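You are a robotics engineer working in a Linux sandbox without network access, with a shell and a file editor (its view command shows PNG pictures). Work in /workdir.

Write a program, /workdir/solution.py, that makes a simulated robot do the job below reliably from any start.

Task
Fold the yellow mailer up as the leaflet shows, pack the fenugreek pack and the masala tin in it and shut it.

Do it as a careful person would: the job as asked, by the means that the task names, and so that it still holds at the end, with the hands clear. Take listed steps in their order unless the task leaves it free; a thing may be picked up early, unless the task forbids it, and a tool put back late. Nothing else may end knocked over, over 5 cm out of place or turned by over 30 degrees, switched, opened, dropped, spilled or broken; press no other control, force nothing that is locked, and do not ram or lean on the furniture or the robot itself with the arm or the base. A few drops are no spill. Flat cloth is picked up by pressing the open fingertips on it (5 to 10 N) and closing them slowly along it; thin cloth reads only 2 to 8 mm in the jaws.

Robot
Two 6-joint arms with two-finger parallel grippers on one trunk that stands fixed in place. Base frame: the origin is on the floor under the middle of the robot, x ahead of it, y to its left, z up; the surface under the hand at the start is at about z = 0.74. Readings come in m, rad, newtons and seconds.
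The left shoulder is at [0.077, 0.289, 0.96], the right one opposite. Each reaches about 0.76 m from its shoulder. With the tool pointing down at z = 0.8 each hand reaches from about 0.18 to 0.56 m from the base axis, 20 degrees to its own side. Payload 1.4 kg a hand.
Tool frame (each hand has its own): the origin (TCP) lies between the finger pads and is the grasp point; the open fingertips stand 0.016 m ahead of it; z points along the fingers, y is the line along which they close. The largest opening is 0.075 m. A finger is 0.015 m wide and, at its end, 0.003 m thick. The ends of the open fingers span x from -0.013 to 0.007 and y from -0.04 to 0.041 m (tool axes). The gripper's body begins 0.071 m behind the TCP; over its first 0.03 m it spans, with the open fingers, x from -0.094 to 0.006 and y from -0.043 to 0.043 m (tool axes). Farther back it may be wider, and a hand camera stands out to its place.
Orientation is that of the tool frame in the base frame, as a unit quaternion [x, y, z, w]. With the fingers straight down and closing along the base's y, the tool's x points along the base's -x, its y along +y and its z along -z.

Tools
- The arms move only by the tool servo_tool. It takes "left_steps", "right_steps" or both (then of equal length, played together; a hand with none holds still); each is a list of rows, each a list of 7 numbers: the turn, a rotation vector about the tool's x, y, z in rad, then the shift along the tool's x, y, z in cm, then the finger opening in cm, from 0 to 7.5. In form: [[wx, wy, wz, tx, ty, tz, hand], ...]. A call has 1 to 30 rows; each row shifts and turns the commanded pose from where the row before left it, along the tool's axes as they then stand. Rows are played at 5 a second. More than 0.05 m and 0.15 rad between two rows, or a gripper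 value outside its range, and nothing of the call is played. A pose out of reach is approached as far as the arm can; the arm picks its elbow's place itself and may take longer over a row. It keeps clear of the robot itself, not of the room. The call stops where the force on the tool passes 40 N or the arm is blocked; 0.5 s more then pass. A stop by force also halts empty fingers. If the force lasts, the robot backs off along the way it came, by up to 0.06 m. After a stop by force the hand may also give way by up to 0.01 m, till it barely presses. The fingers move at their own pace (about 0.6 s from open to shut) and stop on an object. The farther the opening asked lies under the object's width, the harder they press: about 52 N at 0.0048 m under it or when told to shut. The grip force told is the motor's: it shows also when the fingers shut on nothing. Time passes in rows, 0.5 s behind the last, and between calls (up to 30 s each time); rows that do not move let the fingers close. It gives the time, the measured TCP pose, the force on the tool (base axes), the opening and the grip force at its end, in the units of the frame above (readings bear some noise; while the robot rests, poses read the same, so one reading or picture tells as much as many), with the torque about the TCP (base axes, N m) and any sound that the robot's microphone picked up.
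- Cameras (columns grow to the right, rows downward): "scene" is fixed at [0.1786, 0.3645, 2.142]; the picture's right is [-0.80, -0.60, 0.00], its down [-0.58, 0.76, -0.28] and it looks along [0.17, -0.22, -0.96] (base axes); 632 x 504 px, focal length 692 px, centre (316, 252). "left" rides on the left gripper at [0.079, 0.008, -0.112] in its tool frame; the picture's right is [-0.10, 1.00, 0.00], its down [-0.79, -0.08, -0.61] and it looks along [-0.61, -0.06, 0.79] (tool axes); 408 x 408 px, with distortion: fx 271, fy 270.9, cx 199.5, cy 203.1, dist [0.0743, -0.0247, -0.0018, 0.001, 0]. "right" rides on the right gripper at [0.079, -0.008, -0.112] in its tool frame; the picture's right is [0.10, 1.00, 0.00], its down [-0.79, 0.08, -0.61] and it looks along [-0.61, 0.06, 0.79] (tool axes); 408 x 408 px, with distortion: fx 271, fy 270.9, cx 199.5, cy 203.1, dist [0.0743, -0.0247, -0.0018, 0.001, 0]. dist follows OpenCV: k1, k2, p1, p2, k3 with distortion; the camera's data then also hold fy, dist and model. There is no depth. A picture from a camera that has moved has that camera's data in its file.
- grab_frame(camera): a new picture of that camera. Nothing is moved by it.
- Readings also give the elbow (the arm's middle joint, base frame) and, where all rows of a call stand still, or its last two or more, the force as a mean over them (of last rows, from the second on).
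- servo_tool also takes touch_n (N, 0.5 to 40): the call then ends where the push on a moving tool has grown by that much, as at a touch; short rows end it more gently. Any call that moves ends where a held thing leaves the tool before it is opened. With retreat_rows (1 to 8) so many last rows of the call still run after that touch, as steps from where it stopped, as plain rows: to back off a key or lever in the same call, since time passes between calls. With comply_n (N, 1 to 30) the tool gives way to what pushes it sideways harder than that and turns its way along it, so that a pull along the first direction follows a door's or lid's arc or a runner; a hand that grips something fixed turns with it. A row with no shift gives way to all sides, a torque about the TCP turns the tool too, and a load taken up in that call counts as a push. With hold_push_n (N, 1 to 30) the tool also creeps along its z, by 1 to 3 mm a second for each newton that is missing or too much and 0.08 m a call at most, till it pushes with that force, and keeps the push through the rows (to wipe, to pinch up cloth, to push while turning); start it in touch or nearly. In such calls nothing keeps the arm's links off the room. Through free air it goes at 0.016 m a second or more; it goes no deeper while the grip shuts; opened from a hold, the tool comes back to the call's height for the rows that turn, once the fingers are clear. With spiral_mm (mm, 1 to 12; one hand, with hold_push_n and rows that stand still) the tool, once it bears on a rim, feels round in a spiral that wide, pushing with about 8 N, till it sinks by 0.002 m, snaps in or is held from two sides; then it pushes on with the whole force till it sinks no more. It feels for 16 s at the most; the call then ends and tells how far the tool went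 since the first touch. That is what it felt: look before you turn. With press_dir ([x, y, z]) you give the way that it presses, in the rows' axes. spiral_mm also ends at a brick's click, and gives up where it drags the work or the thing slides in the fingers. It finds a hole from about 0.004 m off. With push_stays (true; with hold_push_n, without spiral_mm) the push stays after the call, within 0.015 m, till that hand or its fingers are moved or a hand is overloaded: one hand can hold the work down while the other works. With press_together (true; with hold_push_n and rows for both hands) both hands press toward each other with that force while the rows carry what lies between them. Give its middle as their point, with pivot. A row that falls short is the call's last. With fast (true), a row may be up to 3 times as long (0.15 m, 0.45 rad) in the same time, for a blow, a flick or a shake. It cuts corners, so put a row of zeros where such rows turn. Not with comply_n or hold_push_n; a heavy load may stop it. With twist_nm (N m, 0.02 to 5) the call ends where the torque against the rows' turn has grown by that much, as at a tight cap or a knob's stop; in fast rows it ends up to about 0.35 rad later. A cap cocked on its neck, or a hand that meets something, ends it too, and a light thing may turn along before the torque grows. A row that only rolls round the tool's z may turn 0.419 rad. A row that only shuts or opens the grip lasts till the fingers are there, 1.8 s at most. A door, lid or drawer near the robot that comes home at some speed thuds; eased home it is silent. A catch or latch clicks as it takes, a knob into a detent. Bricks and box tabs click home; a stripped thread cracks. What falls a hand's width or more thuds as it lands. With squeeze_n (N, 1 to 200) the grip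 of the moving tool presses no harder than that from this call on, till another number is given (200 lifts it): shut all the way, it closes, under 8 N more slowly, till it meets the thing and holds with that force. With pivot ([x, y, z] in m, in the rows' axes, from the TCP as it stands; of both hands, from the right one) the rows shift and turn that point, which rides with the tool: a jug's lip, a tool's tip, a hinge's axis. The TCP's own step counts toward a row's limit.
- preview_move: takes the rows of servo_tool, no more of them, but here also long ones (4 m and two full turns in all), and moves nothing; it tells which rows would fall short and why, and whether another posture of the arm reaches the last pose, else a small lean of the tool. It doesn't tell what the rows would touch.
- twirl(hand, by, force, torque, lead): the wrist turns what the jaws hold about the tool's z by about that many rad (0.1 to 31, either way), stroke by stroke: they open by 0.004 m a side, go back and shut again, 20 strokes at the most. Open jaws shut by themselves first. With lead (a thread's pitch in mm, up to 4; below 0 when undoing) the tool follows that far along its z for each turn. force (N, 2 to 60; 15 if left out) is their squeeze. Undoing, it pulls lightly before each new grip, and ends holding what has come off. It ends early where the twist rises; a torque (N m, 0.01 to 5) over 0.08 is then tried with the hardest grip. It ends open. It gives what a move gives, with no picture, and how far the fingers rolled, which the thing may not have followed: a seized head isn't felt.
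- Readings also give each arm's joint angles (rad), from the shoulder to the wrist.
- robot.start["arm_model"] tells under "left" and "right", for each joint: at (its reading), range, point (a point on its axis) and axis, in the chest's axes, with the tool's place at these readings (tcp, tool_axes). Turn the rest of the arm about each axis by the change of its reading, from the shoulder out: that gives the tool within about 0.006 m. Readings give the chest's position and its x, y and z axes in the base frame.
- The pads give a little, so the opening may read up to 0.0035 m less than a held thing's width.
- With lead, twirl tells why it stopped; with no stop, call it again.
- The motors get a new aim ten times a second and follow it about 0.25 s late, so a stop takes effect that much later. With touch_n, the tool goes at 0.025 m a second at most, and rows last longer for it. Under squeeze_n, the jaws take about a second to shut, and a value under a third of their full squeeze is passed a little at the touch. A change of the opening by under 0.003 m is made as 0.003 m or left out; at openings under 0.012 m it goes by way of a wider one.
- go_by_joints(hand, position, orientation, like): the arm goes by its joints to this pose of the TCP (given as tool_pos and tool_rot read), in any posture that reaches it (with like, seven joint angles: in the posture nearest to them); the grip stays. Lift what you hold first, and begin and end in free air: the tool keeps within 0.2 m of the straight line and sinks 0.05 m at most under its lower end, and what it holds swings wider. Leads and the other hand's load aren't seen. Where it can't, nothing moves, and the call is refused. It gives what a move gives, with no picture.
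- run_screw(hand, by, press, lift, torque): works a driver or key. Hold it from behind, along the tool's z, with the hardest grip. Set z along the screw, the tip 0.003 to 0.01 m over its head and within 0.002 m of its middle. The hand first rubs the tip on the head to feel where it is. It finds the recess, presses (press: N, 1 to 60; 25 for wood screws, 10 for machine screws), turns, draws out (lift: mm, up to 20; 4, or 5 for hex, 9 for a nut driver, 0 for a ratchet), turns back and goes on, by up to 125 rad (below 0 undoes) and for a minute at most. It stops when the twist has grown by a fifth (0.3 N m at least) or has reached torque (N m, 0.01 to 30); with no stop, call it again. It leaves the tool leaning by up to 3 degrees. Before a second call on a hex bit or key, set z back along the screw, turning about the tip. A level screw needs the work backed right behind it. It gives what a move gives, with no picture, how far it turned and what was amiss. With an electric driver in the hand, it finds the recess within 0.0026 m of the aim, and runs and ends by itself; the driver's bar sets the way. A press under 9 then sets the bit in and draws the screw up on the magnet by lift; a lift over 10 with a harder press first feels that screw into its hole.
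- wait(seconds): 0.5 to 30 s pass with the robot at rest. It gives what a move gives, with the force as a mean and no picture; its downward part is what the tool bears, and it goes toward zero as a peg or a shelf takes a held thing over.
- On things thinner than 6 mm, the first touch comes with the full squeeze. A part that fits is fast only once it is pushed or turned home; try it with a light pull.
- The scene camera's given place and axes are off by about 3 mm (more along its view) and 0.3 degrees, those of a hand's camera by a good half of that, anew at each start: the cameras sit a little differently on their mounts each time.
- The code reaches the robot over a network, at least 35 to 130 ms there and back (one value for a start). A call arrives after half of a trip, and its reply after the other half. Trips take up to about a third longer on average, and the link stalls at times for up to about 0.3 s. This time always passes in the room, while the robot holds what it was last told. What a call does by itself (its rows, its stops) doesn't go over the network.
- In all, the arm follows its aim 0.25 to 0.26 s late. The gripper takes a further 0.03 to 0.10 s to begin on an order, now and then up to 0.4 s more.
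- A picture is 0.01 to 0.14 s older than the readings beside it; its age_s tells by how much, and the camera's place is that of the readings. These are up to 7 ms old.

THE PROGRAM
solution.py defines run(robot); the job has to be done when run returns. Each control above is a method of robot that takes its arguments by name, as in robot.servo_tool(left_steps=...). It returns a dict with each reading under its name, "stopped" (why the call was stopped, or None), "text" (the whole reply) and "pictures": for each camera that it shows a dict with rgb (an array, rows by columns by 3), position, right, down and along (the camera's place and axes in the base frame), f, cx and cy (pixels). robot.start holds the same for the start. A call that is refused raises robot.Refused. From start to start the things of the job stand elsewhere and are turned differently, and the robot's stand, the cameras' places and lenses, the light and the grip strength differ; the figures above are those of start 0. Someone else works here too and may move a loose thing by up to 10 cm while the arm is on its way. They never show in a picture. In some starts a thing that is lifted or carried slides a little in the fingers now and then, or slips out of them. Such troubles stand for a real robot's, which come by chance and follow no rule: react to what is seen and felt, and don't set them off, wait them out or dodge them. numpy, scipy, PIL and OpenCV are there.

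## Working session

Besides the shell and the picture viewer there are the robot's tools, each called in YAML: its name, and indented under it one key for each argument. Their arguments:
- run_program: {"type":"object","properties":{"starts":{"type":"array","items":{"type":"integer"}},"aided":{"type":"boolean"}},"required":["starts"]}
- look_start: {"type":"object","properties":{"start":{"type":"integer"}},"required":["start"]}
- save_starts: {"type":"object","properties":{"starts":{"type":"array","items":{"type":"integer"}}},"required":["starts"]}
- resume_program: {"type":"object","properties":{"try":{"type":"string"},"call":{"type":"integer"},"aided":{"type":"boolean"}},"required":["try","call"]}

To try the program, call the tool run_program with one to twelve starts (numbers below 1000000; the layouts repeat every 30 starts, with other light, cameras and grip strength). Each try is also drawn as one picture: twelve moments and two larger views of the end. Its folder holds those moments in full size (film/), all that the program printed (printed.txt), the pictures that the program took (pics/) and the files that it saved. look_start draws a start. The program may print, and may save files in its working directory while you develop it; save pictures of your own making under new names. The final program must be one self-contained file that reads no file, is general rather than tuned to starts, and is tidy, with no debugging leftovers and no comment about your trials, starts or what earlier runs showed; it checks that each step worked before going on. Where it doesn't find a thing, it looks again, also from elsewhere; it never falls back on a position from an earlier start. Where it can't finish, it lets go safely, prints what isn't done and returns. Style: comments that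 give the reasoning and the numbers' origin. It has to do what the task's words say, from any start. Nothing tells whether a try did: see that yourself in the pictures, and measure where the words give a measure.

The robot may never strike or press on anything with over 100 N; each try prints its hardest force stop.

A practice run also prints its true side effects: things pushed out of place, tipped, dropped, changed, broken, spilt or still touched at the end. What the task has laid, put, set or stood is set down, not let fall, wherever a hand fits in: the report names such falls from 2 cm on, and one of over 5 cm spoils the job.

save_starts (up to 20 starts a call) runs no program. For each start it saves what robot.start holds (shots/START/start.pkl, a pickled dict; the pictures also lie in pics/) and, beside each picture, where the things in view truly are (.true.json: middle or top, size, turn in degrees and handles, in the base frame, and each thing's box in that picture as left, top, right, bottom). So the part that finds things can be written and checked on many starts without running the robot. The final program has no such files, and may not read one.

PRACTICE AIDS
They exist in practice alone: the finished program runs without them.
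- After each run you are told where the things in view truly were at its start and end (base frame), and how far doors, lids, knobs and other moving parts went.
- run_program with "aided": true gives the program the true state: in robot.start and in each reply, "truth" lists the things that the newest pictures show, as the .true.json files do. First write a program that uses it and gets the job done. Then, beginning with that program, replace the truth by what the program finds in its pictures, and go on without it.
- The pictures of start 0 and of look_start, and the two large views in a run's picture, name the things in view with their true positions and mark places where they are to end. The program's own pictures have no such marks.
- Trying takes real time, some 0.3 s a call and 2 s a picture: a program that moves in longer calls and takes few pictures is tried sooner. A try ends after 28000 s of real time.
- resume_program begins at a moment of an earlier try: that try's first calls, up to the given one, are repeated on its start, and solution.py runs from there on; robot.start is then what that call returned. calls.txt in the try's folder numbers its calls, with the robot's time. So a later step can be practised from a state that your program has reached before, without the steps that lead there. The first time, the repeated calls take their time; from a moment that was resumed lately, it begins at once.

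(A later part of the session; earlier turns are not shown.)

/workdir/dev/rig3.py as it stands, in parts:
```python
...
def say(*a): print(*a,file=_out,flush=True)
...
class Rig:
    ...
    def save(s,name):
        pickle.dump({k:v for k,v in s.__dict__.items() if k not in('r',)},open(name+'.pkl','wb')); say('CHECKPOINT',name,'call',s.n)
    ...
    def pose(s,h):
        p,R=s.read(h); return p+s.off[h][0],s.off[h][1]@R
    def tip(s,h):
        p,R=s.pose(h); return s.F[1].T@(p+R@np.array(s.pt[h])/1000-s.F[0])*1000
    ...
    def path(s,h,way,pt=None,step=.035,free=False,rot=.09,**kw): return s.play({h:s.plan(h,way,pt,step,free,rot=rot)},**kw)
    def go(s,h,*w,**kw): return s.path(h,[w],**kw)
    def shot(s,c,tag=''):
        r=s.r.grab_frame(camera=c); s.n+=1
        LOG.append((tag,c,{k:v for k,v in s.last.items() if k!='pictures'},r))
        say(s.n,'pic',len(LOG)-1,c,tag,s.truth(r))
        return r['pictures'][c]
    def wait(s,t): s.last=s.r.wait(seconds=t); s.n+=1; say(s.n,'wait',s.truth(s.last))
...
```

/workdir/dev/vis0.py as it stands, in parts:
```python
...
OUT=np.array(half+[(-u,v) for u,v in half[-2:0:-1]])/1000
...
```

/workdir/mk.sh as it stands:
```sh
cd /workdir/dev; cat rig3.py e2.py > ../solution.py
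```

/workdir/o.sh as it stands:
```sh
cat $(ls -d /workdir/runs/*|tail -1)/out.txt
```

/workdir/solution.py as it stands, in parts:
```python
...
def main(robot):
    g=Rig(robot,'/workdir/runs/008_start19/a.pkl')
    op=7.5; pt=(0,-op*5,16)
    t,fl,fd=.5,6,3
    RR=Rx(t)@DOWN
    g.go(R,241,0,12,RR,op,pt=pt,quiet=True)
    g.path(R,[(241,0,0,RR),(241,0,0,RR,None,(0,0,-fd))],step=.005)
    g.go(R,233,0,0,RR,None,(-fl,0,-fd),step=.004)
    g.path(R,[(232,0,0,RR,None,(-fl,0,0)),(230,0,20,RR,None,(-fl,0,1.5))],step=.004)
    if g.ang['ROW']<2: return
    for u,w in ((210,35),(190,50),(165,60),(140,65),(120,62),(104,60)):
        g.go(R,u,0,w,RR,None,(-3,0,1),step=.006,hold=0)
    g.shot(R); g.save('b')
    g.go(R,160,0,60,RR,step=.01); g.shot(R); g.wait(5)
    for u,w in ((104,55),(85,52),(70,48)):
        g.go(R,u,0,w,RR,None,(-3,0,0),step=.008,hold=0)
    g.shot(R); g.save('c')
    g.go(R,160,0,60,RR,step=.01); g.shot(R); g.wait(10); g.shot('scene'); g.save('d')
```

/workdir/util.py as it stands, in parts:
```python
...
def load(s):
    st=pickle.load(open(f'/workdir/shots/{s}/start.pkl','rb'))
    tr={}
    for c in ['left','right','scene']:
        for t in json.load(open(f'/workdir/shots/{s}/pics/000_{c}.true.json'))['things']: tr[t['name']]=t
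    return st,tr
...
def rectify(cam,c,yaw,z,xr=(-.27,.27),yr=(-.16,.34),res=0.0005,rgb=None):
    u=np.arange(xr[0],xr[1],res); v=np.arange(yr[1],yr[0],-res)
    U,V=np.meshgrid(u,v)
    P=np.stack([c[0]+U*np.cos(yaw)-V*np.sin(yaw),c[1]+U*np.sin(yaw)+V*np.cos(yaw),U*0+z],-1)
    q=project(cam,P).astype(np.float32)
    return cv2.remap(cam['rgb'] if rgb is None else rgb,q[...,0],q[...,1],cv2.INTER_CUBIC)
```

```bash
cd /workdir/dev; cat > e2.py <<'E'
def edge(g):
    a,b,c=[np.radians(g.ang.get(k,0)) for k in('ROW','RWT','RIW')]
    d=lambda t:np.array([np.cos(t),np.sin(t)])
    return np.array([103.2,0])+63.1*d(a)+6.7*d(a+b)+62*d(a+b+c),a+b+c
def main(robot):
    g=Rig(robot,'/workdir/runs/008_start19/a.pkl')
    op=7.5; pt=(0,-op*5,16)
    for t,fl,fd in((.12,6,3),(.5,6,3)):
        RR=Rx(t)@DOWN
        g.go(R,241,0,12,RR,op,pt=pt,quiet=True)
        g.path(R,[(241,0,0,RR),(241,0,0,RR,None,(0,0,-fd))],step=.005)
        g.go(R,233,0,0,RR,None,(-fl,0,-fd),step=.004)
        g.path(R,[(232,0,0,RR,None,(-fl,0,0)),(230,0,20,RR,None,(-fl,0,1.5))],step=.004)
        for u,w in((225,35),(217,50),(205,62),(190,72)):
            if edge(g)[1]<.1: break
            g.go(R,u,0,w,RR,None,(-5,0,1),step=.006,hold=0); say(edge(g))
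        if edge(g)[1]>.1: break
    else: return
    g.save('a'); g.shot(R)
    RR=Rx(.5)@DOWN
    for u,w in ((175,65),(155,58),(140,58),(120,58),(104,56)):
        g.go(R,u,0,w,RR,None,(-3,0,0),step=.006,hold=0)
    g.shot(R); g.save('b')
    g.go(R,160,0,56,RR,step=.01); g.shot(R); g.wait(5)
    for u,w in ((104,55),(85,52),(70,48)):
        g.go(R,u,0,w,RR,None,(-3,0,0),step=.008,hold=0)
    g.shot(R); g.save('c')
    g.go(R,160,0,60,RR,step=.01); g.shot(R); g.wait(10); g.shot('scene'); g.save('d')
E
sh ../mk.sh
```

```text
(no output)
```

resume_program:
  try: "runs/008_start19"
  call: 7
  aided: true

```text
start 19: the program ran to its end; ended at 55 s after 26 calls; force stops 0; side effects: spice mailer is still touched; picture: runs/016_start19/film.png
truly, at the start (base frame, m): yellow mailer middle [0.354, 0.083, 0.741], turned -92.0 degrees; fenugreek pack middle [0.507, -0.314, 0.758], turned -88.0 degrees; yellow mailer inside top [0.358, 0.083, 0.743], turned -92.0 degrees; masala tin middle [0.413, -0.318, 0.758], turned -88.0 degrees; yellow mailer front wall middle [0.261, 0.086, 0.741], turned to 0.0 degrees (shut 90.0, open 0.0); yellow mailer right front ear middle [0.258, -0.042, 0.741], turned to -0.0 degrees (shut 90.0, open 0.0); yellow mailer right outer wall middle [0.35, -0.052, 0.741], turned to 0.0 degrees (shut 90.0, open 0.0); yellow mailer left front ear middle [0.266, 0.213, 0.741], turned to -0.0 degrees (shut 90.0, open 0.0); yellow mailer right inner wall middle [0.348, -0.121, 0.741], turned to 0.0 degrees (shut 90.0, open 0.0); yellow mailer right wall top middle [0.349, -0.087, 0.741], turned to 0.0 degrees (shut 90.0, open 0.0); yellow mailer left outer wall middle [0.358, 0.218, 0.741], turned to 0.0 degrees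 (shut 90.0, open 0.0); yellow mailer back wall middle [0.447, 0.08, 0.741], turned to -0.0 degrees (shut 90.0, open 0.0); bamboo board middle [0.46, -0.316, 0.744], turned -88.0 degrees; yellow mailer right back ear middle [0.442, -0.047, 0.741], turned to 0.0 degrees (shut 90.0, open 0.0); yellow mailer left wall top middle [0.359, 0.253, 0.741], turned to 0.0 degrees (shut 90.0, open 0.0); yellow mailer left back ear middle [0.45, 0.208, 0.741], turned to 0.0 degrees (shut 90.0, open 0.0)
truly, at the end (base frame, m): yellow mailer middle [0.354, 0.082, 0.741], turned -92.0 degrees; fenugreek pack middle [0.507, -0.314, 0.758], turned -88.0 degrees; yellow mailer inside top [0.358, 0.082, 0.743], turned -92.0 degrees; yellow mailer left outer wall middle [0.358, 0.217, 0.741], turned to 0.0 degrees (shut 90.0, open 0.0); yellow mailer right outer wall middle [0.35, -0.053, 0.741], turned to -0.0 degrees (shut 90.0, open 0.0); yellow mailer right wall top middle [0.349, -0.088, 0.742], turned to 12.7 degrees (shut 90.0, open 0.0); yellow mailer left wall top middle [0.359, 0.252, 0.741], turned to -0.0 degrees (shut 90.0, open 0.0); yellow mailer right inner wall middle [0.348, -0.121, 0.749], turned to -0.8 degrees (shut 90.0, open 0.0); yellow mailer left back ear middle [0.449, 0.207, 0.742], turned to 0.0 degrees (shut 90.0, open 0.0); yellow mailer left front ear middle [0.266, 0.212, 0.742], turned to 0.0 degrees (shut 90.0, open 0.0); yellow mailer front wall middle [0.261, 0.085, 0.742], turned to 0.0 degrees (shut 90.0, open 0.0); yellow mailer back wall middle [0.447, 0.079, 0.741], turned to 0.0 degrees (shut 90.0, open 0.0); yellow mailer right front ear middle [0.258, -0.043, 0.742], turned to 0.0 degrees (shut 90.0, open 0.0); yellow mailer left inner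 wall middle [0.36, 0.286, 0.742], turned to -0.0 degrees (shut 90.0, open 0.0); yellow mailer right back ear middle [0.442, -0.048, 0.742], turned to 0.0 degrees (shut 90.0, open 0.0); yellow mailer left lid wing middle [0.543, 0.192, 0.742], turned to 0.0 degrees (shut 90.0, open 0.0)
truly, parts that move: yellow mailer front wall turns from 90 (shut) to 0 (open) degrees: 0 at the start, 0 to 0 on the way, 0 at the end; yellow mailer right front ear turns from 90 (shut) to 0 (open) degrees: -0 at the start, -0 to -0 on the way, 0 at the end; yellow mailer right outer wall turns from 90 (shut) to 0 (open) degrees: 0 at the start, 0 to 7.4 on the way, -0 at the end; yellow mailer left front ear turns from 90 (shut) to 0 (open) degrees: -0 at the start, -0 to -0 on the way, 0 at the end; yellow mailer right inner wall turns from 90 (shut) to 0 (open) degrees: 0 at the start, -0.8 to 14.5 on the way, -0.8 at the end; yellow mailer right wall top turns from 90 (shut) to 0 (open) degrees: 0 at the start, 0 to 15.6 on the way, 12.7 at the end; yellow mailer left outer wall turns from 90 (shut) to 0 (open) degrees: 0 at the start, 0 to 0 on the way, 0 at the end; yellow mailer back wall turns from 90 (shut) to 0 (open) degrees: -0 at the start, -0 to -0 on the way, 0 at the end
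```

```bash
sh /workdir/o.sh; cd /workdir; python3 dev/show.py - -n 3
```

```text
9 r 242 -3 -0.0 r -1 -0 0 F -1 0 8 w75 |  
10 r 230 -3 0.6 r -1 1 -0 F 9 -4 4 w75 |  
11 r 228 -3 20.2 r -1 1 -0 F 8 -0 -2 w75 |  RIW=6 ROW=2.3 RWT=6
12 r 226 -2 33.6 r -1 0 -0 F 6 -0 -1 w75 |  RIW=8 ROW=6 RWT=9
(array([229.522,  32.652]), np.float64(0.39968039870670147))
13 r 218 -2 49.5 r -1 0 -0 F 6 -0 -1 w75 |  RIW=14 ROW=7 RWT=16
(array([221.13 ,  48.488]), np.float64(0.6544984694978736))
14 r 192 0 63.5 r 0 2 -0 F 1 1 -1 w75 |  RIW=-0.8 RWT=13
(array([233.504,  14.258]), np.float64(0.2076941809873252))
15 r 164 9 73.8 r 2 5 0 F 2 -4 1 w75 |  RIW=-0.8 RWT=13
(array([233.504,  14.258]), np.float64(0.2076941809873252))
CHECKPOINT a call 15
16 pic 0 right  RIW=-0.8 RWT=13
17 r 165 2 66.0 r -0 2 0 F -2 3 -1 w75 |  RIW=-0.8 RWT=13
18 r 140 2 63.4 r 0 3 1 F 1 -3 0 w75 |  RIW=-0.8 RWT=13
19 r 125 2 64.0 r 0 3 1 F 3 -4 0 w75 |  RIW=-0.8 RWT=13
20 r 105 3 63.4 r 1 3 1 F 2 -3 1 w75 |  RIW=-0.8 RWT=13
21 r 88 2 62.5 r 1 3 1 F 3 -3 1 w75 |  RIW=-0.8 RWT=13
22 pic 1 right  RIW=-0.8 RWT=13
CHECKPOINT b call 22
23 r 161 -1 51.1 r -1 -0 0 F -2 4 -1 w75 |  RIW=-0.8 RWT=13
24 pic 2 right  RIW=-0.8 RWT=13
25 wait RIW=-0.8 RWT=13
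26 r 89 2 60.6 r 1 3 1 F 2 -3 1 w75 |  RIW=-0.8 RWT=13
27 r 69 2 58.8 r 1 3 1 F 2 -3 0 w75 |  RIW=-0.8 RWT=13
28 r 54 1 55.5 r 1 3 1 F 3 -3 0 w75 |  RIW=-0.8 RWT=13
29 pic 3 right  RIW=-0.8 RWT=13
CHECKPOINT c call 29
30 r 162 -2 56.2 r -0 -0 -0 F -3 3 -2 w75 |  RIW=-0.8 RWT=13
31 pic 4 right  RIW=-0.8 RWT=13
32 wait RIW=-0.8 RWT=13
33 pic 5 scene  RIW=-0.8 RWT=13
CHECKPOINT d call 33
```

```bash
cd /workdir/dev; cat > e2.py <<'E'
def main(robot):
    g=Rig(robot,'/workdir/runs/016_start19/d.pkl')
    op=7.5; pt=(0,-op*5,16); RR=Rx(.6)@DOWN
    g.path(R,[(250,0,40,RR),(248,0,4,RR)],pt=pt,step=.02)
    for u,w in((215,4),(205,15),(195,28),(180,40)):
        g.go(R,u,0,w,RR,step=.006)
    g.go(R,215,0,10,RR,step=.01); g.wait(3)
    for u,w in ((180,40),(160,45),(140,50),(120,54),(104,54)):
        g.go(R,u,0,w,RR,step=.008)
    g.shot(R); g.save('b')
    g.go(R,160,0,50,RR,step=.01); g.shot(R); g.wait(5)
    for u,w in ((104,54),(85,52),(70,48)):
        g.go(R,u,0,w,RR,step=.008)
    g.shot(R); g.save('c')
    g.go(R,160,0,50,RR,step=.01); g.shot(R); g.wait(20); g.shot('scene'); g.save('d')
E
sh ../mk.sh
```

```text
(no output)
```

resume_program:
  try: "runs/016_start19"
  call: 33
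  aided: true

```text
start 19: the program ran to its end; ended at 117 s after 24 calls; force stops 0; side effects: spice mailer is still touched; picture: runs/017_start19/film.png
truly, at the start (base frame, m): yellow mailer middle [0.354, 0.083, 0.741], turned -92.0 degrees; fenugreek pack middle [0.507, -0.314, 0.758], turned -88.0 degrees; yellow mailer inside top [0.358, 0.083, 0.743], turned -92.0 degrees; masala tin middle [0.413, -0.318, 0.758], turned -88.0 degrees; yellow mailer front wall middle [0.261, 0.086, 0.741], turned to 0.0 degrees (shut 90.0, open 0.0); yellow mailer right front ear middle [0.258, -0.042, 0.741], turned to -0.0 degrees (shut 90.0, open 0.0); yellow mailer right outer wall middle [0.35, -0.052, 0.741], turned to 0.0 degrees (shut 90.0, open 0.0); yellow mailer left front ear middle [0.266, 0.213, 0.741], turned to -0.0 degrees (shut 90.0, open 0.0); yellow mailer right inner wall middle [0.348, -0.121, 0.741], turned to 0.0 degrees (shut 90.0, open 0.0); yellow mailer right wall top middle [0.349, -0.087, 0.741], turned to 0.0 degrees (shut 90.0, open 0.0); yellow mailer left outer wall middle [0.358, 0.218, 0.741], turned to 0.0 degrees (shut 90.0, open 0.0); yellow mailer back wall middle [0.447, 0.08, 0.741], turned to -0.0 degrees (shut 90.0, open 0.0); bamboo board middle [0.46, -0.316, 0.744], turned -88.0 degrees; yellow mailer right back ear middle [0.442, -0.047, 0.741], turned to 0.0 degrees (shut 90.0, open 0.0); yellow mailer left wall top middle [0.359, 0.253, 0.741], turned to 0.0 degrees (shut 90.0, open 0.0); yellow mailer left back ear middle [0.45, 0.208, 0.741], turned to 0.0 degrees (shut 90.0, open 0.0)
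truly, at the end (base frame, m): yellow mailer middle [0.354, 0.081, 0.741], turned -92.0 degrees; fenugreek pack middle [0.507, -0.314, 0.758], turned -88.0 degrees; yellow mailer inside top [0.358, 0.081, 0.743], turned -92.0 degrees; yellow mailer right inner wall middle [0.35, -0.067, 0.831], turned to 0.3 degrees (shut 90.0, open 0.0); yellow mailer right wall top middle [0.35, -0.056, 0.799], turned to 12.8 degrees (shut 90.0, open 0.0); yellow mailer right outer wall middle [0.35, -0.039, 0.768], turned to 58.4 degrees (shut 90.0, open 0.0); yellow mailer left outer wall middle [0.358, 0.216, 0.741], turned to 0.0 degrees (shut 90.0, open 0.0); yellow mailer left wall top middle [0.359, 0.251, 0.741], turned to -0.0 degrees (shut 90.0, open 0.0); yellow mailer left back ear middle [0.449, 0.206, 0.741], turned to 0.0 degrees (shut 90.0, open 0.0); yellow mailer left front ear middle [0.266, 0.211, 0.741], turned to 0.0 degrees (shut 90.0, open 0.0); yellow mailer right front ear middle [0.259, -0.043, 0.742], turned to -0.0 degrees (shut 90.0, open 0.0); yellow mailer front wall middle [0.261, 0.084, 0.741], turned to 0.0 degrees (shut 90.0, open 0.0); yellow mailer back wall middle [0.447, 0.078, 0.741], turned to 0.0 degrees (shut 90.0, open 0.0); yellow mailer right back ear middle [0.442, -0.049, 0.742], turned to -0.0 degrees (shut 90.0, open 0.0); yellow mailer left inner wall middle [0.36, 0.285, 0.742], turned to -0.0 degrees (shut 90.0, open 0.0); yellow mailer left lid wing middle [0.543, 0.191, 0.741], turned to 0.0 degrees (shut 90.0, open 0.0)
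truly, parts that move: yellow mailer front wall turns from 90 (shut) to 0 (open) degrees: 0 at the start, 0 to 0 on the way, 0 at the end; yellow mailer right front ear turns from 90 (shut) to 0 (open) degrees: -0 at the start, -0 to -0 on the way, -0 at the end; yellow mailer right outer wall turns from 90 (shut) to 0 (open) degrees: 0 at the start, 0 to 117.2 on the way, 58.4 at the end; yellow mailer left front ear turns from 90 (shut) to 0 (open) degrees: -0 at the start, -0 to -0 on the way, 0 at the end; yellow mailer right inner wall turns from 90 (shut) to 0 (open) degrees: 0 at the start, -2.7 to 14.5 on the way, 0.3 at the end; yellow mailer right wall top turns from 90 (shut) to 0 (open) degrees: 0 at the start, 0 to 32.2 on the way, 12.8 at the end; yellow mailer left outer wall turns from 90 (shut) to 0 (open) degrees: 0 at the start, 0 to 0 on the way, 0 at the end; yellow mailer back wall turns from 90 (shut) to 0 (open) degrees: -0 at the start, -0 to -0 on the way, 0 at the end
```

```bash
sh /workdir/o.sh; cd /workdir; python3 dev/show.py - -n 3
```

```text
34 r 248 -4 1.8 r -1 -1 -1 F 0 1 1 w75 |  RIW=-0.8 RWT=13
35 r 221 -3 1.0 r -1 -1 -1 F 2 -3 2 w75 |  RIW=0.9 RWT=14
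36 r 218 -3 9.3 r -1 -3 -1 F 4 -1 -2 w75 |  RIW=3 RWT=19
37 r 210 -4 22.1 r -1 -3 -1 F 5 -1 -2 w75 |  RIW=8 RWT=28
38 r 190 -3 31.9 r -1 -3 -1 F 2 -0 -3 w75 |  RIW=8 ROW=11 RWT=29
39 r 217 -3 7.8 r -0 -1 0 F -0 -0 2 w75 |  RIW=2.8 ROW=2.7 RWT=17
40 wait RIW=2.8 ROW=2.5 RWT=17
41 r 186 -3 34.9 r -1 -1 -0 F 2 -1 -2 w75 |  RIW=9 ROW=12 RWT=31
42 r 174 -5 37.2 r -1 -3 -1 F 4 -4 0 w75 |  RIW=9 ROW=18 RWT=32
43 r 156 -5 43.8 r -1 -3 -0 F 4 -3 1 w75 |  RIW=2.1 ROW=38 RWT=20
44 r 134 -5 48.4 r -1 -3 -0 F 4 -2 1 w75 |  RIW=1.7 ROW=57 RWT=15
45 r 115 -5 50.5 r -1 -2 -0 F 5 -3 1 w75 |  RIW=1.7 ROW=76 RWT=15
46 pic 0 right  RIW=1.7 ROW=76 RWT=15
CHECKPOINT b call 46
47 r 163 -2 46.2 r -0 -1 -0 F -2 4 -1 w75 |  RIW=1.7 ROW=37 RWT=15
48 pic 1 right  RIW=1.7 ROW=37 RWT=15
49 wait RIW=1.7 ROW=37 RWT=15
50 r 107 -2 62.2 r -1 -0 -1 F 3 -3 5 w75 |  RIW=1.7 ROW=86 RWT=15
51 r 91 -3 48.9 r -1 -1 -0 F 5 -4 1 w75 |  RIW=1.6 ROW=103 RWT=15
52 r 80 -3 45.4 r -1 -2 -0 F 6 -4 2 w75 |  RIW=-2.7 ROW=117 RWT=6
53 pic 2 right  RIW=-2.7 ROW=117 RWT=6
CHECKPOINT c call 53
54 r 162 -1 45.5 r -0 -1 0 F -3 3 -2 w75 |  ROW=58 RWT=13
55 pic 3 right  ROW=58 RWT=13
56 wait ROW=58 RWT=13
57 pic 4 scene  ROW=58 RWT=13
CHECKPOINT d call 57
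```

```bash
cd /workdir/dev; cat > e2.py <<'E'
def main(robot):
    g=Rig(robot,'/workdir/runs/017_start19/d.pkl')
    say(g.tip(L),g.F[1].T@g.pose(L)[1])
    RR=Rx(.6)@DOWN; pt=(0,0,16)
    g.go(R,190,0,45,RR,pt=(0,-37.5,16),step=.02)
    g.go(R,170,0,45,RR,0,pt=pt,step=.02)
    for a in (90,120,135,150,165,180):
        t=np.radians(a); g.go(R,103+50*np.cos(t),0,max(50*np.sin(t),5),RR,None,(-3*np.sin(t),0,3*np.cos(t)),step=.008)
    g.shot(R); g.save('c')
    g.path(R,[(103+50*np.cos(t),0,50*np.sin(t)+10,RR) for t in np.radians([150,120,90,60])],step=.01)
    g.go(R,170,0,50,RR,step=.01); g.shot(R); g.shot('scene'); g.save('d')
E
sh ../mk.sh
```

```text
(no output)
```

resume_program:
  try: "runs/017_start19"
  call: 57
  aided: true

```text
start 19: the program ran to its end; ended at 137 s after 13 calls; force stops 1, the hardest at 43 N; side effects: spice mailer right inner is still touched; picture: runs/018_start19/film.png
truly, at the start (base frame, m): yellow mailer middle [0.354, 0.083, 0.741], turned -92.0 degrees; fenugreek pack middle [0.507, -0.314, 0.758], turned -88.0 degrees; yellow mailer inside top [0.358, 0.083, 0.743], turned -92.0 degrees; masala tin middle [0.413, -0.318, 0.758], turned -88.0 degrees; yellow mailer front wall middle [0.261, 0.086, 0.741], turned to 0.0 degrees (shut 90.0, open 0.0); yellow mailer right front ear middle [0.258, -0.042, 0.741], turned to -0.0 degrees (shut 90.0, open 0.0); yellow mailer right outer wall middle [0.35, -0.052, 0.741], turned to 0.0 degrees (shut 90.0, open 0.0); yellow mailer left front ear middle [0.266, 0.213, 0.741], turned to -0.0 degrees (shut 90.0, open 0.0); yellow mailer right inner wall middle [0.348, -0.121, 0.741], turned to 0.0 degrees (shut 90.0, open 0.0); yellow mailer right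 wall top middle [0.349, -0.087, 0.741], turned to 0.0 degrees (shut 90.0, open 0.0); yellow mailer left outer wall middle [0.358, 0.218, 0.741], turned to 0.0 degrees (shut 90.0, open 0.0); yellow mailer back wall middle [0.447, 0.08, 0.741], turned to -0.0 degrees (shut 90.0, open 0.0); bamboo board middle [0.46, -0.316, 0.744], turned -88.0 degrees; yellow mailer right back ear middle [0.442, -0.047, 0.741], turned to 0.0 degrees (shut 90.0, open 0.0); yellow mailer left wall top middle [0.359, 0.253, 0.741], turned to 0.0 degrees (shut 90.0, open 0.0); yellow mailer left back ear middle [0.45, 0.208, 0.741], turned to 0.0 degrees (shut 90.0, open 0.0)
truly, at the end (base frame, m): yellow mailer middle [0.359, 0.087, 0.743], turned -94.0 degrees; fenugreek pack middle [0.507, -0.314, 0.758], turned -88.0 degrees; yellow mailer inside top [0.363, 0.087, 0.744], turned -94.0 degrees; yellow mailer right inner wall middle [0.347, -0.094, 0.8], turned to -1.0 degrees (shut 90.0, open 0.0); yellow mailer right wall top middle [0.349, -0.075, 0.772], turned to 32.0 degrees (shut 90.0, open 0.0); yellow mailer left outer wall middle [0.367, 0.222, 0.743], turned to 0.7 degrees (shut 90.0, open 0.0); yellow mailer right outer wall middle [0.351, -0.044, 0.756], turned to 24.4 degrees (shut 90.0, open 0.0); yellow mailer left wall top middle [0.37, 0.257, 0.743], turned to -0.0 degrees (shut 90.0, open 0.0); yellow mailer left front ear middle [0.275, 0.22, 0.742], turned to 1.4 degrees (shut 90.0, open 0.0); yellow mailer left back ear middle [0.458, 0.209, 0.744], turned to 0.0 degrees (shut 90.0, open 0.0); yellow mailer front wall middle [0.266, 0.093, 0.742], turned to 1.0 degrees (shut 90.0, open 0.0); yellow mailer right front ear middle [0.26, -0.034, 0.742], turned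 to 0.1 degrees (shut 90.0, open 0.0); yellow mailer right back ear middle [0.443, -0.045, 0.744], turned to 0.1 degrees (shut 90.0, open 0.0); yellow mailer back wall middle [0.452, 0.082, 0.744], turned to -0.7 degrees (shut 90.0, open 0.0); yellow mailer left inner wall middle [0.372, 0.291, 0.744], turned to 0.0 degrees (shut 90.0, open 0.0); yellow mailer left lid wing middle [0.551, 0.191, 0.744], turned to 0.0 degrees (shut 90.0, open 0.0)
truly, parts that move: yellow mailer front wall turns from 90 (shut) to 0 (open) degrees: 0 at the start, 0 to 1 on the way, 1 at the end; yellow mailer right front ear turns from 90 (shut) to 0 (open) degrees: -0 at the start, -0 to 0.1 on the way, 0.1 at the end; yellow mailer right outer wall turns from 90 (shut) to 0 (open) degrees: 0 at the start, -0.1 to 117.2 on the way, 24.4 at the end; yellow mailer left front ear turns from 90 (shut) to 0 (open) degrees: -0 at the start, -0 to 1.4 on the way, 1.4 at the end; yellow mailer right inner wall turns from 90 (shut) to 0 (open) degrees: 0 at the start, -8.6 to 8.8 on the way, -1 at the end; yellow mailer right wall top turns from 90 (shut) to 0 (open) degrees: 0 at the start, 0 to 83.2 on the way, 32 at the end; yellow mailer left outer wall turns from 90 (shut) to 0 (open) degrees: 0 at the start, 0 to 0.8 on the way, 0.7 at the end; yellow mailer back wall turns from 90 (shut) to 0 (open) degrees: -0 at the start, -0.7 to -0 on the way, -0.7 at the end
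```

```bash
sh /workdir/o.sh; cd /workdir; python3 dev/show.py - -n 3
```

```text
[-67.5    -1.354  -5.667] [[ 0.003 -0.926  0.378]
 [-1.    -0.009 -0.014]
 [ 0.016 -0.378 -0.926]]
58 r 192 -2 41.2 r -0 -1 0 F -1 3 -2 w75 | B 2 0 -0 0 ROW=58 RWT=13
59 r 172 -2 46.7 r -0 -0 0 F 1 -1 4 w2 | B 2 0 -0 0 RIW=6 ROW=28 RWT=22
60 r 151 -6 28.4 r -1 -11 -1 F 15 -5 4 w2 | B -17 4 -0 -2 RIW=3 ROW=6 RWT=58
61 r 148 -6 22.0 r -1 -14 -1 F 23 -4 12 w2 | B -18 5 -0 -2 RWT=72
62 r 147 -6 21.8 r -1 -16 -1 F 25 -4 19 w2 | B -18 5 -0 -2 RIW=-4 RWT=77
63 r 145 -6 21.7 r -2 -17 -1 F 28 -4 27 w2 | B -18 5 -0 -2 RIW=-9 RWT=83
!! ['stopped in row 2 (right hand): the force on the tool passed its limit at 43 N (the readings are from after the stop); the commanded pose is now the measured one']
64 r 150 -6 22.0 r -0 -0 0 F 1 1 0 w2 | B -19 5 -0 -2 RIW=4 RWT=71
65 r 61 -1 17.2 r -2 0 -1 F 11 -3 13 w2 | B -113 12 -0 -2 RIW=4 RWT=52
66 pic 0 right  RIW=4 RWT=52
CHECKPOINT c call 66
67 r 123 -4 48.6 r -1 1 -0 F -3 3 -3 w2 | B -48 5 3 -2 t1 BW=-0.7 FW=1.0 LFE=1.4 LOW=0.8 RIW=-0.9 ROW=25 RWT=30
68 r 167 -4 45.6 r -1 1 -0 F -1 3 -2 w2 | B -4 5 2 -2 t1 BW=-0.7 FW=1.0 LFE=1.4 LOW=0.7 RIW=-0.9 ROW=24 RWT=32
69 pic 1 right  BW=-0.7 FW=1.0 LFE=1.4 LOW=0.7 RIW=-1.0 ROW=24 RWT=32
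70 pic 2 scene  BW=-0.7 FW=1.0 LFE=1.4 LOW=0.7 RIW=-1.0 ROW=24 RWT=32
CHECKPOINT d call 70
```

View /workdir/v/a.png

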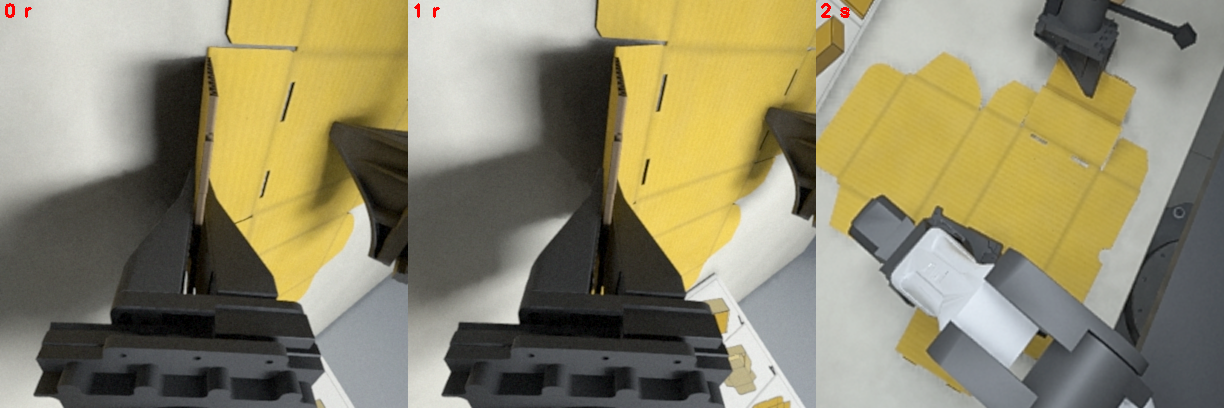

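```bash
cd /workdir/dev; cat > e2.py <<'E'
def main(robot):
    g=Rig(robot,'/workdir/runs/017_start19/d.pkl')
    RR=Rx(.6)@DOWN; pt=(0,0,16)
    g.go(R,260,0,25,RR,pt=(0,-37.5,16),step=.02)
    g.path(R,[(220,0,35,Rx(.9)@DOWN,0),(170,0,35,Rx(.9)@DOWN,0)],pt=pt,step=.02)
    for a,t in ((70,.9),(90,.7),(120,.5),(135,.5),(150,.5),(165,.5),(180,.5)):
        RR=Rx(t)@DOWN; t=np.radians(a); g.go(R,103+50*np.cos(t),0,max(50*np.sin(t),5),RR,None,(-3*np.sin(t),0,3*np.cos(t)),step=.008)
    g.shot(R); g.save('c')
    g.path(R,[(103+50*np.cos(t),0,50*np.sin(t)+10,RR) for t in np.radians([150,120,90,60])],step=.01)
    g.go(R,190,0,50,RR,step=.01); g.shot(R); g.shot('scene'); g.save('d')
E
sh ../mk.sh
```

```text
(no output)
```

resume_program:
  try: "runs/017_start19"
  call: 57
  aided: true

```text
start 19: the program ran to its end; ended at 139 s after 14 calls; force stops 0; side effects: spice mailer is still touched; spice mailer right inner is still touched; picture: runs/019_start19/film.png
truly, at the start (base frame, m): yellow mailer middle [0.354, 0.083, 0.741], turned -92.0 degrees; fenugreek pack middle [0.507, -0.314, 0.758], turned -88.0 degrees; yellow mailer inside top [0.358, 0.083, 0.743], turned -92.0 degrees; masala tin middle [0.413, -0.318, 0.758], turned -88.0 degrees; yellow mailer front wall middle [0.261, 0.086, 0.741], turned to 0.0 degrees (shut 90.0, open 0.0); yellow mailer right front ear middle [0.258, -0.042, 0.741], turned to -0.0 degrees (shut 90.0, open 0.0); yellow mailer right outer wall middle [0.35, -0.052, 0.741], turned to 0.0 degrees (shut 90.0, open 0.0); yellow mailer left front ear middle [0.266, 0.213, 0.741], turned to -0.0 degrees (shut 90.0, open 0.0); yellow mailer right inner wall middle [0.348, -0.121, 0.741],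 turned to 0.0 degrees (shut 90.0, open 0.0); yellow mailer right wall top middle [0.349, -0.087, 0.741], turned to 0.0 degrees (shut 90.0, open 0.0); yellow mailer left outer wall middle [0.358, 0.218, 0.741], turned to 0.0 degrees (shut 90.0, open 0.0); yellow mailer back wall middle [0.447, 0.08, 0.741], turned to -0.0 degrees (shut 90.0, open 0.0); bamboo board middle [0.46, -0.316, 0.744], turned -88.0 degrees; yellow mailer right back ear middle [0.442, -0.047, 0.741], turned to 0.0 degrees (shut 90.0, open 0.0); yellow mailer left wall top middle [0.359, 0.253, 0.741], turned to 0.0 degrees (shut 90.0, open 0.0); yellow mailer left back ear middle [0.45, 0.208, 0.741], turned to 0.0 degrees (shut 90.0, open 0.0)
truly, at the end (base frame, m): yellow mailer middle [0.358, 0.1, 0.741], turned -92.0 degrees; fenugreek pack middle [0.507, -0.314, 0.758], turned -88.0 degrees; yellow mailer inside top [0.362, 0.1, 0.743], turned -92.0 degrees; yellow mailer right inner wall middle [0.352, -0.097, 0.777], turned to -0.1 degrees (shut 90.0, open 0.0); yellow mailer right wall top middle [0.353, -0.067, 0.761], turned to 10.9 degrees (shut 90.0, open 0.0); yellow mailer left outer wall middle [0.362, 0.235, 0.742], turned to 0.0 degrees (shut 90.0, open 0.0); yellow mailer right outer wall middle [0.354, -0.033, 0.751], turned to 16.9 degrees (shut 90.0, open 0.0); yellow mailer left wall top middle [0.363, 0.27, 0.742], turned to -0.0 degrees (shut 90.0, open 0.0); yellow mailer left front ear middle [0.27, 0.23, 0.742], turned to 0.0 degrees (shut 90.0, open 0.0); yellow mailer left back ear middle [0.453, 0.225, 0.742], turned to 0.1 degrees (shut 90.0, open 0.0); yellow mailer front wall middle [0.265, 0.103, 0.742], turned to 0.0 degrees (shut 90.0, open 0.0); yellow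 mailer back wall middle [0.451, 0.097, 0.741], turned to 0.0 degrees (shut 90.0, open 0.0); yellow mailer left inner wall middle [0.364, 0.304, 0.742], turned to -0.0 degrees (shut 90.0, open 0.0); yellow mailer right front ear middle [0.262, -0.025, 0.742], turned to 0.0 degrees (shut 90.0, open 0.0); yellow mailer right back ear middle [0.446, -0.03, 0.742], turned to 0.0 degrees (shut 90.0, open 0.0); yellow mailer left lid wing middle [0.547, 0.21, 0.742], turned to 0.0 degrees (shut 90.0, open 0.0)
truly, parts that move: yellow mailer front wall turns from 90 (shut) to 0 (open) degrees: 0 at the start, 0 to 0 on the way, 0 at the end; yellow mailer right front ear turns from 90 (shut) to 0 (open) degrees: -0 at the start, -0 to -0 on the way, 0 at the end; yellow mailer right outer wall turns from 90 (shut) to 0 (open) degrees: 0 at the start, 0 to 58.4 on the way, 16.9 at the end; yellow mailer left front ear turns from 90 (shut) to 0 (open) degrees: -0 at the start, -0 to -0 on the way, 0 at the end; yellow mailer right inner wall turns from 90 (shut) to 0 (open) degrees: 0 at the start, -0.3 to 0.6 on the way, -0.1 at the end; yellow mailer right wall top turns from 90 (shut) to 0 (open) degrees: 0 at the start, 0 to 12.8 on the way, 10.9 at the end; yellow mailer left outer wall turns from 90 (shut) to 0 (open) degrees: 0 at the start, 0 to 0 on the way, 0 at the end; yellow mailer back wall turns from 90 (shut) to 0 (open) degrees: -0 at the start, -0 to -0 on the way, 0 at the end
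```

```bash
sh /workdir/o.sh; cd /workdir; python3 dev/show.py - -n 3
```

```text
58 r 261 0 23.1 r -0 -0 0 F -0 0 1 w75 | B 2 0 -0 0 ROW=28 RWT=11
59 r 208 -1 16.7 r -2 -8 -3 F 18 1 4 w0 | B -17 2 -0 0 RIW=0.6 RWT=12
60 r 114 0 49.6 r 1 1 1 F 1 0 -3 w0 | B -18 3 -0 0 ROW=17 RWT=11
61 r 92 -1 53.8 r 0 2 1 F 0 -0 -2 w0 | B -18 3 -0 0 ROW=17 RWT=11
62 r 68 0 45.3 r 1 2 1 F 2 -3 1 w0 | B -18 3 -0 0 ROW=17 RWT=11
63 r 63 -1 33.0 r 0 0 0 F 3 -3 1 w0 | B -18 3 -0 0 ROW=17 RWT=11
64 r 60 -2 18.7 r -0 -1 0 F 3 -3 2 w0 | B -18 3 -0 0 ROW=17 RWT=11
65 r 60 -3 4.1 r -0 -2 -0 F 2 -3 1 w0 | B -18 3 -0 0 ROW=17 RWT=11
66 r 60 -2 2.7 r -0 -2 -0 F 5 -4 5 w0 | B -17 3 -0 0 ROW=17 RWT=11
67 pic 0 right  ROW=17 RWT=11
CHECKPOINT c call 67
68 r 131 -2 47.6 r -0 -1 0 F -2 3 -2 w0 | B -17 3 -0 0 ROW=17 RWT=11
69 r 190 -1 46.2 r -0 -0 0 F -2 3 -2 w0 | B -17 3 -0 0 ROW=17 RWT=11
70 pic 1 right  ROW=17 RWT=11
71 pic 2 scene  ROW=17 RWT=11
CHECKPOINT d call 71
```

View /workdir/v/a.png

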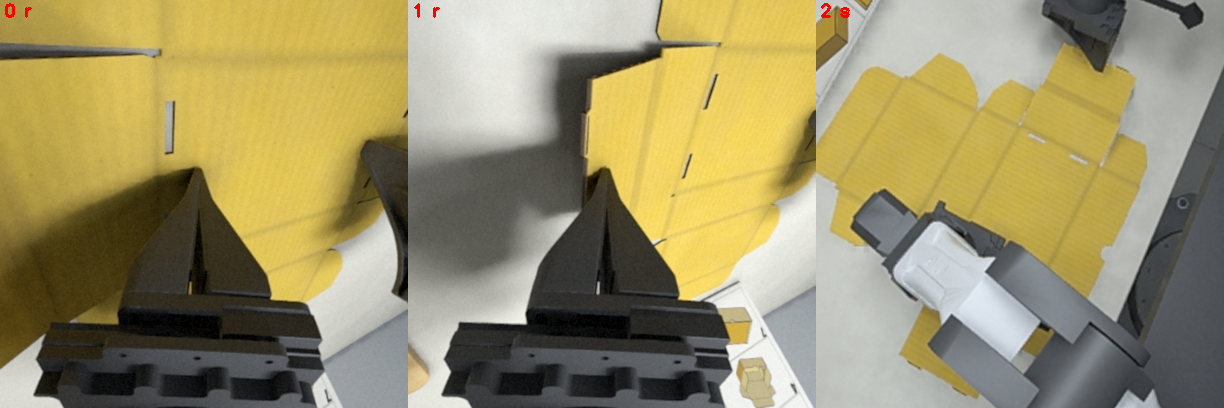

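```bash
cd /workdir/dev; cat > e2.py <<'E'
def main(robot):
    g=Rig(robot,'/workdir/runs/017_start19/d.pkl')
    RR=Rx(.6)@DOWN; pt=(0,0,16)
    g.go(R,218,0,135,RR,pt=(0,-37.5,16),step=.02)
    g.path(R,[(215,0,150,Rx(.9)@DOWN,0),(215,0,50,Rx(.9)@DOWN,0),(150,0,35,Rx(.9)@DOWN,0)],pt=pt,step=.025)
    for a,t in ((90,.7),(120,.5),(135,.5),(150,.5),(165,.5),(180,.5)):
        RR=Rx(t)@DOWN; t=np.radians(a); g.go(R,103+50*np.cos(t),0,max(50*np.sin(t),5),RR,None,(-3*np.sin(t),0,3*np.cos(t)),step=.008)
    g.shot(R); g.save('c')
    g.path(R,[(103+50*np.cos(t),0,50*np.sin(t),Rx(.7)@DOWN) for t in np.radians([150,120,90,60])],step=.01)
    g.go(R,170,0,50,Rx(.7)@DOWN,step=.01); g.shot(R); g.shot('scene'); g.save('d')
E
sh ../mk.sh
```

```text
(no output)
```

resume_program:
  try: "runs/017_start19"
  call: 57
  aided: true

```text
start 19: the program ran to its end; ended at 137 s after 13 calls; force stops 0; side effects: spice mailer is still touched; picture: runs/020_start19/film.png
truly, at the start (base frame, m): yellow mailer middle [0.354, 0.083, 0.741], turned -92.0 degrees; fenugreek pack middle [0.507, -0.314, 0.758], turned -88.0 degrees; yellow mailer inside top [0.358, 0.083, 0.743], turned -92.0 degrees; masala tin middle [0.413, -0.318, 0.758], turned -88.0 degrees; yellow mailer front wall middle [0.261, 0.086, 0.741], turned to 0.0 degrees (shut 90.0, open 0.0); yellow mailer right front ear middle [0.258, -0.042, 0.741], turned to -0.0 degrees (shut 90.0, open 0.0); yellow mailer right outer wall middle [0.35, -0.052, 0.741], turned to 0.0 degrees (shut 90.0, open 0.0); yellow mailer left front ear middle [0.266, 0.213, 0.741], turned to -0.0 degrees (shut 90.0, open 0.0); yellow mailer right inner wall middle [0.348, -0.121, 0.741], turned to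 0.0 degrees (shut 90.0, open 0.0); yellow mailer right wall top middle [0.349, -0.087, 0.741], turned to 0.0 degrees (shut 90.0, open 0.0); yellow mailer left outer wall middle [0.358, 0.218, 0.741], turned to 0.0 degrees (shut 90.0, open 0.0); yellow mailer back wall middle [0.447, 0.08, 0.741], turned to -0.0 degrees (shut 90.0, open 0.0); bamboo board middle [0.46, -0.316, 0.744], turned -88.0 degrees; yellow mailer right back ear middle [0.442, -0.047, 0.741], turned to 0.0 degrees (shut 90.0, open 0.0); yellow mailer left wall top middle [0.359, 0.253, 0.741], turned to 0.0 degrees (shut 90.0, open 0.0); yellow mailer left back ear middle [0.45, 0.208, 0.741], turned to 0.0 degrees (shut 90.0, open 0.0)
truly, at the end (base frame, m): yellow mailer middle [0.354, 0.081, 0.741], turned -92.0 degrees; fenugreek pack middle [0.507, -0.314, 0.758], turned -88.0 degrees; yellow mailer inside top [0.358, 0.081, 0.743], turned -92.0 degrees; yellow mailer left outer wall middle [0.358, 0.216, 0.741], turned to 0.0 degrees (shut 90.0, open 0.0); yellow mailer right wall top middle [0.351, -0.031, 0.807], turned to 12.8 degrees (shut 90.0, open 0.0); yellow mailer right outer wall middle [0.351, -0.027, 0.773], turned to 82.0 degrees (shut 90.0, open 0.0); yellow mailer right inner wall middle [0.351, -0.028, 0.842], turned to 0.3 degrees (shut 90.0, open 0.0); yellow mailer left wall top middle [0.359, 0.251, 0.742], turned to -0.0 degrees (shut 90.0, open 0.0); yellow mailer left back ear middle [0.449, 0.206, 0.742], turned to 0.0 degrees (shut 90.0, open 0.0); yellow mailer left front ear middle [0.266, 0.211, 0.742], turned to 0.0 degrees (shut 90.0, open 0.0); yellow mailer right front ear middle [0.259, -0.044, 0.742], turned to 0.0 degrees (shut 90.0, open 0.0);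 yellow mailer right back ear middle [0.442, -0.049, 0.742], turned to 0.0 degrees (shut 90.0, open 0.0); yellow mailer front wall middle [0.261, 0.084, 0.741], turned to 0.0 degrees (shut 90.0, open 0.0); yellow mailer back wall middle [0.447, 0.078, 0.741], turned to -0.0 degrees (shut 90.0, open 0.0); yellow mailer left inner wall middle [0.36, 0.285, 0.742], turned to -0.0 degrees (shut 90.0, open 0.0); yellow mailer left lid wing middle [0.543, 0.191, 0.742], turned to 0.0 degrees (shut 90.0, open 0.0)
truly, parts that move: yellow mailer front wall turns from 90 (shut) to 0 (open) degrees: 0 at the start, 0 to 0 on the way, 0 at the end; yellow mailer right front ear turns from 90 (shut) to 0 (open) degrees: -0 at the start, -0 to -0 on the way, 0 at the end; yellow mailer right outer wall turns from 90 (shut) to 0 (open) degrees: 0 at the start, 0 to 142.6 on the way, 82 at the end; yellow mailer left front ear turns from 90 (shut) to 0 (open) degrees: -0 at the start, -0 to -0 on the way, 0 at the end; yellow mailer right inner wall turns from 90 (shut) to 0 (open) degrees: 0 at the start, 0 to 0.3 on the way, 0.3 at the end; yellow mailer right wall top turns from 90 (shut) to 0 (open) degrees: 0 at the start, 0 to 12.8 on the way, 12.8 at the end; yellow mailer left outer wall turns from 90 (shut) to 0 (open) degrees: 0 at the start, 0 to 0 on the way, 0 at the end; yellow mailer back wall turns from 90 (shut) to 0 (open) degrees: -0 at the start, -0 to -0 on the way, -0 at the end
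```

```bash
sh /workdir/o.sh; cd /workdir; python3 dev/show.py - -n 3
```

```text
58 r 220 -1 132.3 r -0 -1 0 F -0 -1 -3 w75 | B 2 0 -0 0 ROW=58 RWT=13
59 r 149 -2 32.6 r -0 0 0 F 1 -2 2 w0 | B 2 0 -0 0 ROW=58 RWT=13
60 r 96 -0 51.8 r 0 2 0 F 2 1 -3 w0 | B 2 0 -0 0 ROW=99 RWT=13
61 r 68 3 46.9 r 1 2 0 F 3 -3 3 w0 | B 2 0 -0 0 ROW=129 RWT=13
62 r 61 3 38.5 r 1 1 -0 F 4 -3 4 w0 | B 2 0 -0 0 ROW=139 RWT=13
63 r 59 3 35.9 r 0 1 -0 F 8 -4 10 w0 | B 2 0 -0 0 ROW=142 RWT=13
64 r 59 3 34.8 r -1 0 -0 F 11 -4 18 w0 | B 2 0 -0 0 ROW=142 RWT=13
65 r 59 3 34.1 r -1 1 -0 F 14 -5 21 w0 | B 2 0 -0 0 ROW=143 RWT=13
66 pic 0 right  ROW=143 RWT=13
CHECKPOINT c call 66
67 r 130 -2 38.5 r -0 -1 0 F -2 3 -2 w0 | B 2 0 -0 0 ROW=82 RWT=13
68 r 172 -1 45.9 r -0 -1 0 F -2 3 -3 w0 | B 2 0 -0 0 ROW=82 RWT=13
69 pic 1 right  ROW=82 RWT=13
70 pic 2 scene  ROW=82 RWT=13
CHECKPOINT d call 70
```

```bash
cd /workdir; cat > dev/lay.py <<'E'
import sys; sys.path.insert(0,'/workdir')
from util import *
from vis0 import OUT
ims=[]
for s in range(30):
    st,tr=load(s); b=tr.get('yellow mailer'); bd=tr.get('bamboo board')
    if s==0: print([k for k in tr if 'mailer' not in k])
    print(s,b and (b['centre'][:2],b['yaw']),bd and (bd['centre'][:2],bd['yaw']),[ (k[:8],tr[k]['centre'][:2],tr[k].get('yaw')) for k in tr if 'mailer' not in k and 'board' not in k and 'pack' not in k and 'tin' not in k])
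    cam=st['pictures']['scene']
    im=rectify(cam,[0,0],-np.pi/2,.74,xr=(-.75,.55),yr=(0.0,.95),res=.004)
    im=np.ascontiguousarray(im[...,::-1]); P=lambda x,y:(int((-y+.75)/.004),int((.95-x)/.004))
    for y in(.3,-.3): cv2.circle(im,P(.06,y),int(.55/.004),(0,0,255),1)
    cv2.putText(im,str(s),(4,20),0,.7,(0,0,255),2); ims.append(im)
cv2.imwrite('/workdir/v/a.png',np.vstack([np.hstack(ims[k:k+6]) for k in range(0,30,6)]))
E
cd dev; python3 lay.py
```

```text
['fenugreek pack', 'masala tin']
0 ([0.398, 0.166], -63.0) None []
1 ([0.367, 0.189], -80.0) None [('yellow t', [0.583, -0.441], None)]
2 ([0.307, 0.238], -115.0) None []
3 ([0.4, 0.069], -68.0) None []
4 ([0.461, 0.095], -77.0) ([0.453, -0.309], -87.0) []
5 ([0.369, 0.042], -112.0) None []
6 ([0.447, 0.14], -123.0) ([0.5, -0.249], -63.0) [('blue nap', [0.642, 0.668], None), ('yellow t', [0.633, -0.541], None)]
7 ([0.386, 0.103], -111.0) ([0.4, -0.232], 52.0) []
8 ([0.437, 0.282], -67.0) None [('yellow t', [0.633, -0.39], None)]
9 ([0.345, 0.129], -127.0) None [('yellow t', [0.533, -0.491], None)]
10 ([0.498, 0.187], -65.0) ([0.48, -0.177], -81.0) []
11 ([0.335, 0.116], -74.0) None [('yellow t', [0.583, -0.591], None)]
12 ([0.466, 0.091], -75.0) None [('yellow t', [0.683, -0.541], None)]
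13 ([0.293, 0.253], -91.0) None [('yellow t', [0.533, -0.391], None)]
14 ([0.416, 0.345], -95.0) None []
15 ([0.386, 0.133], -69.0) None []
16 ([0.388, 0.272], -89.0) None [('yellow t', [0.583, -0.39], None)]
17 ([0.486, 0.209], -23.0) ([0.457, -0.154], 84.0) []
18 ([0.435, 0.179], -81.0) ([0.402, -0.166], 117.0) []
19 ([0.354, 0.083], -92.0) ([0.46, -0.316], -88.0) []
20 ([0.377, 0.149], -121.0) ([0.479, -0.325], 9.0) []
21 ([0.5, 0.269], -87.0) None []
22 ([0.392, 0.199], -102.0) None []
23 ([0.41, 0.195], -106.0) ([0.387, -0.229], 116.0) []
24 ([0.396, 0.148], -95.0) ([0.417, -0.267], 5.0) []
25 ([0.353, 0.094], -93.0) ([0.347, -0.313], 42.0) []
26 ([0.337, 0.192], -93.0) None [('yellow t', [0.533, -0.49], None)]
27 ([0.373, 0.173], -74.0) ([0.345, -0.236], -132.0) []
28 ([0.442, 0.19], -71.0) ([0.548, -0.185], 62.0) [('yellow t', [0.633, -0.441], None)]
29 ([0.303, 0.163], -88.0) None [('yellow t', [0.533, -0.491], None)]
```

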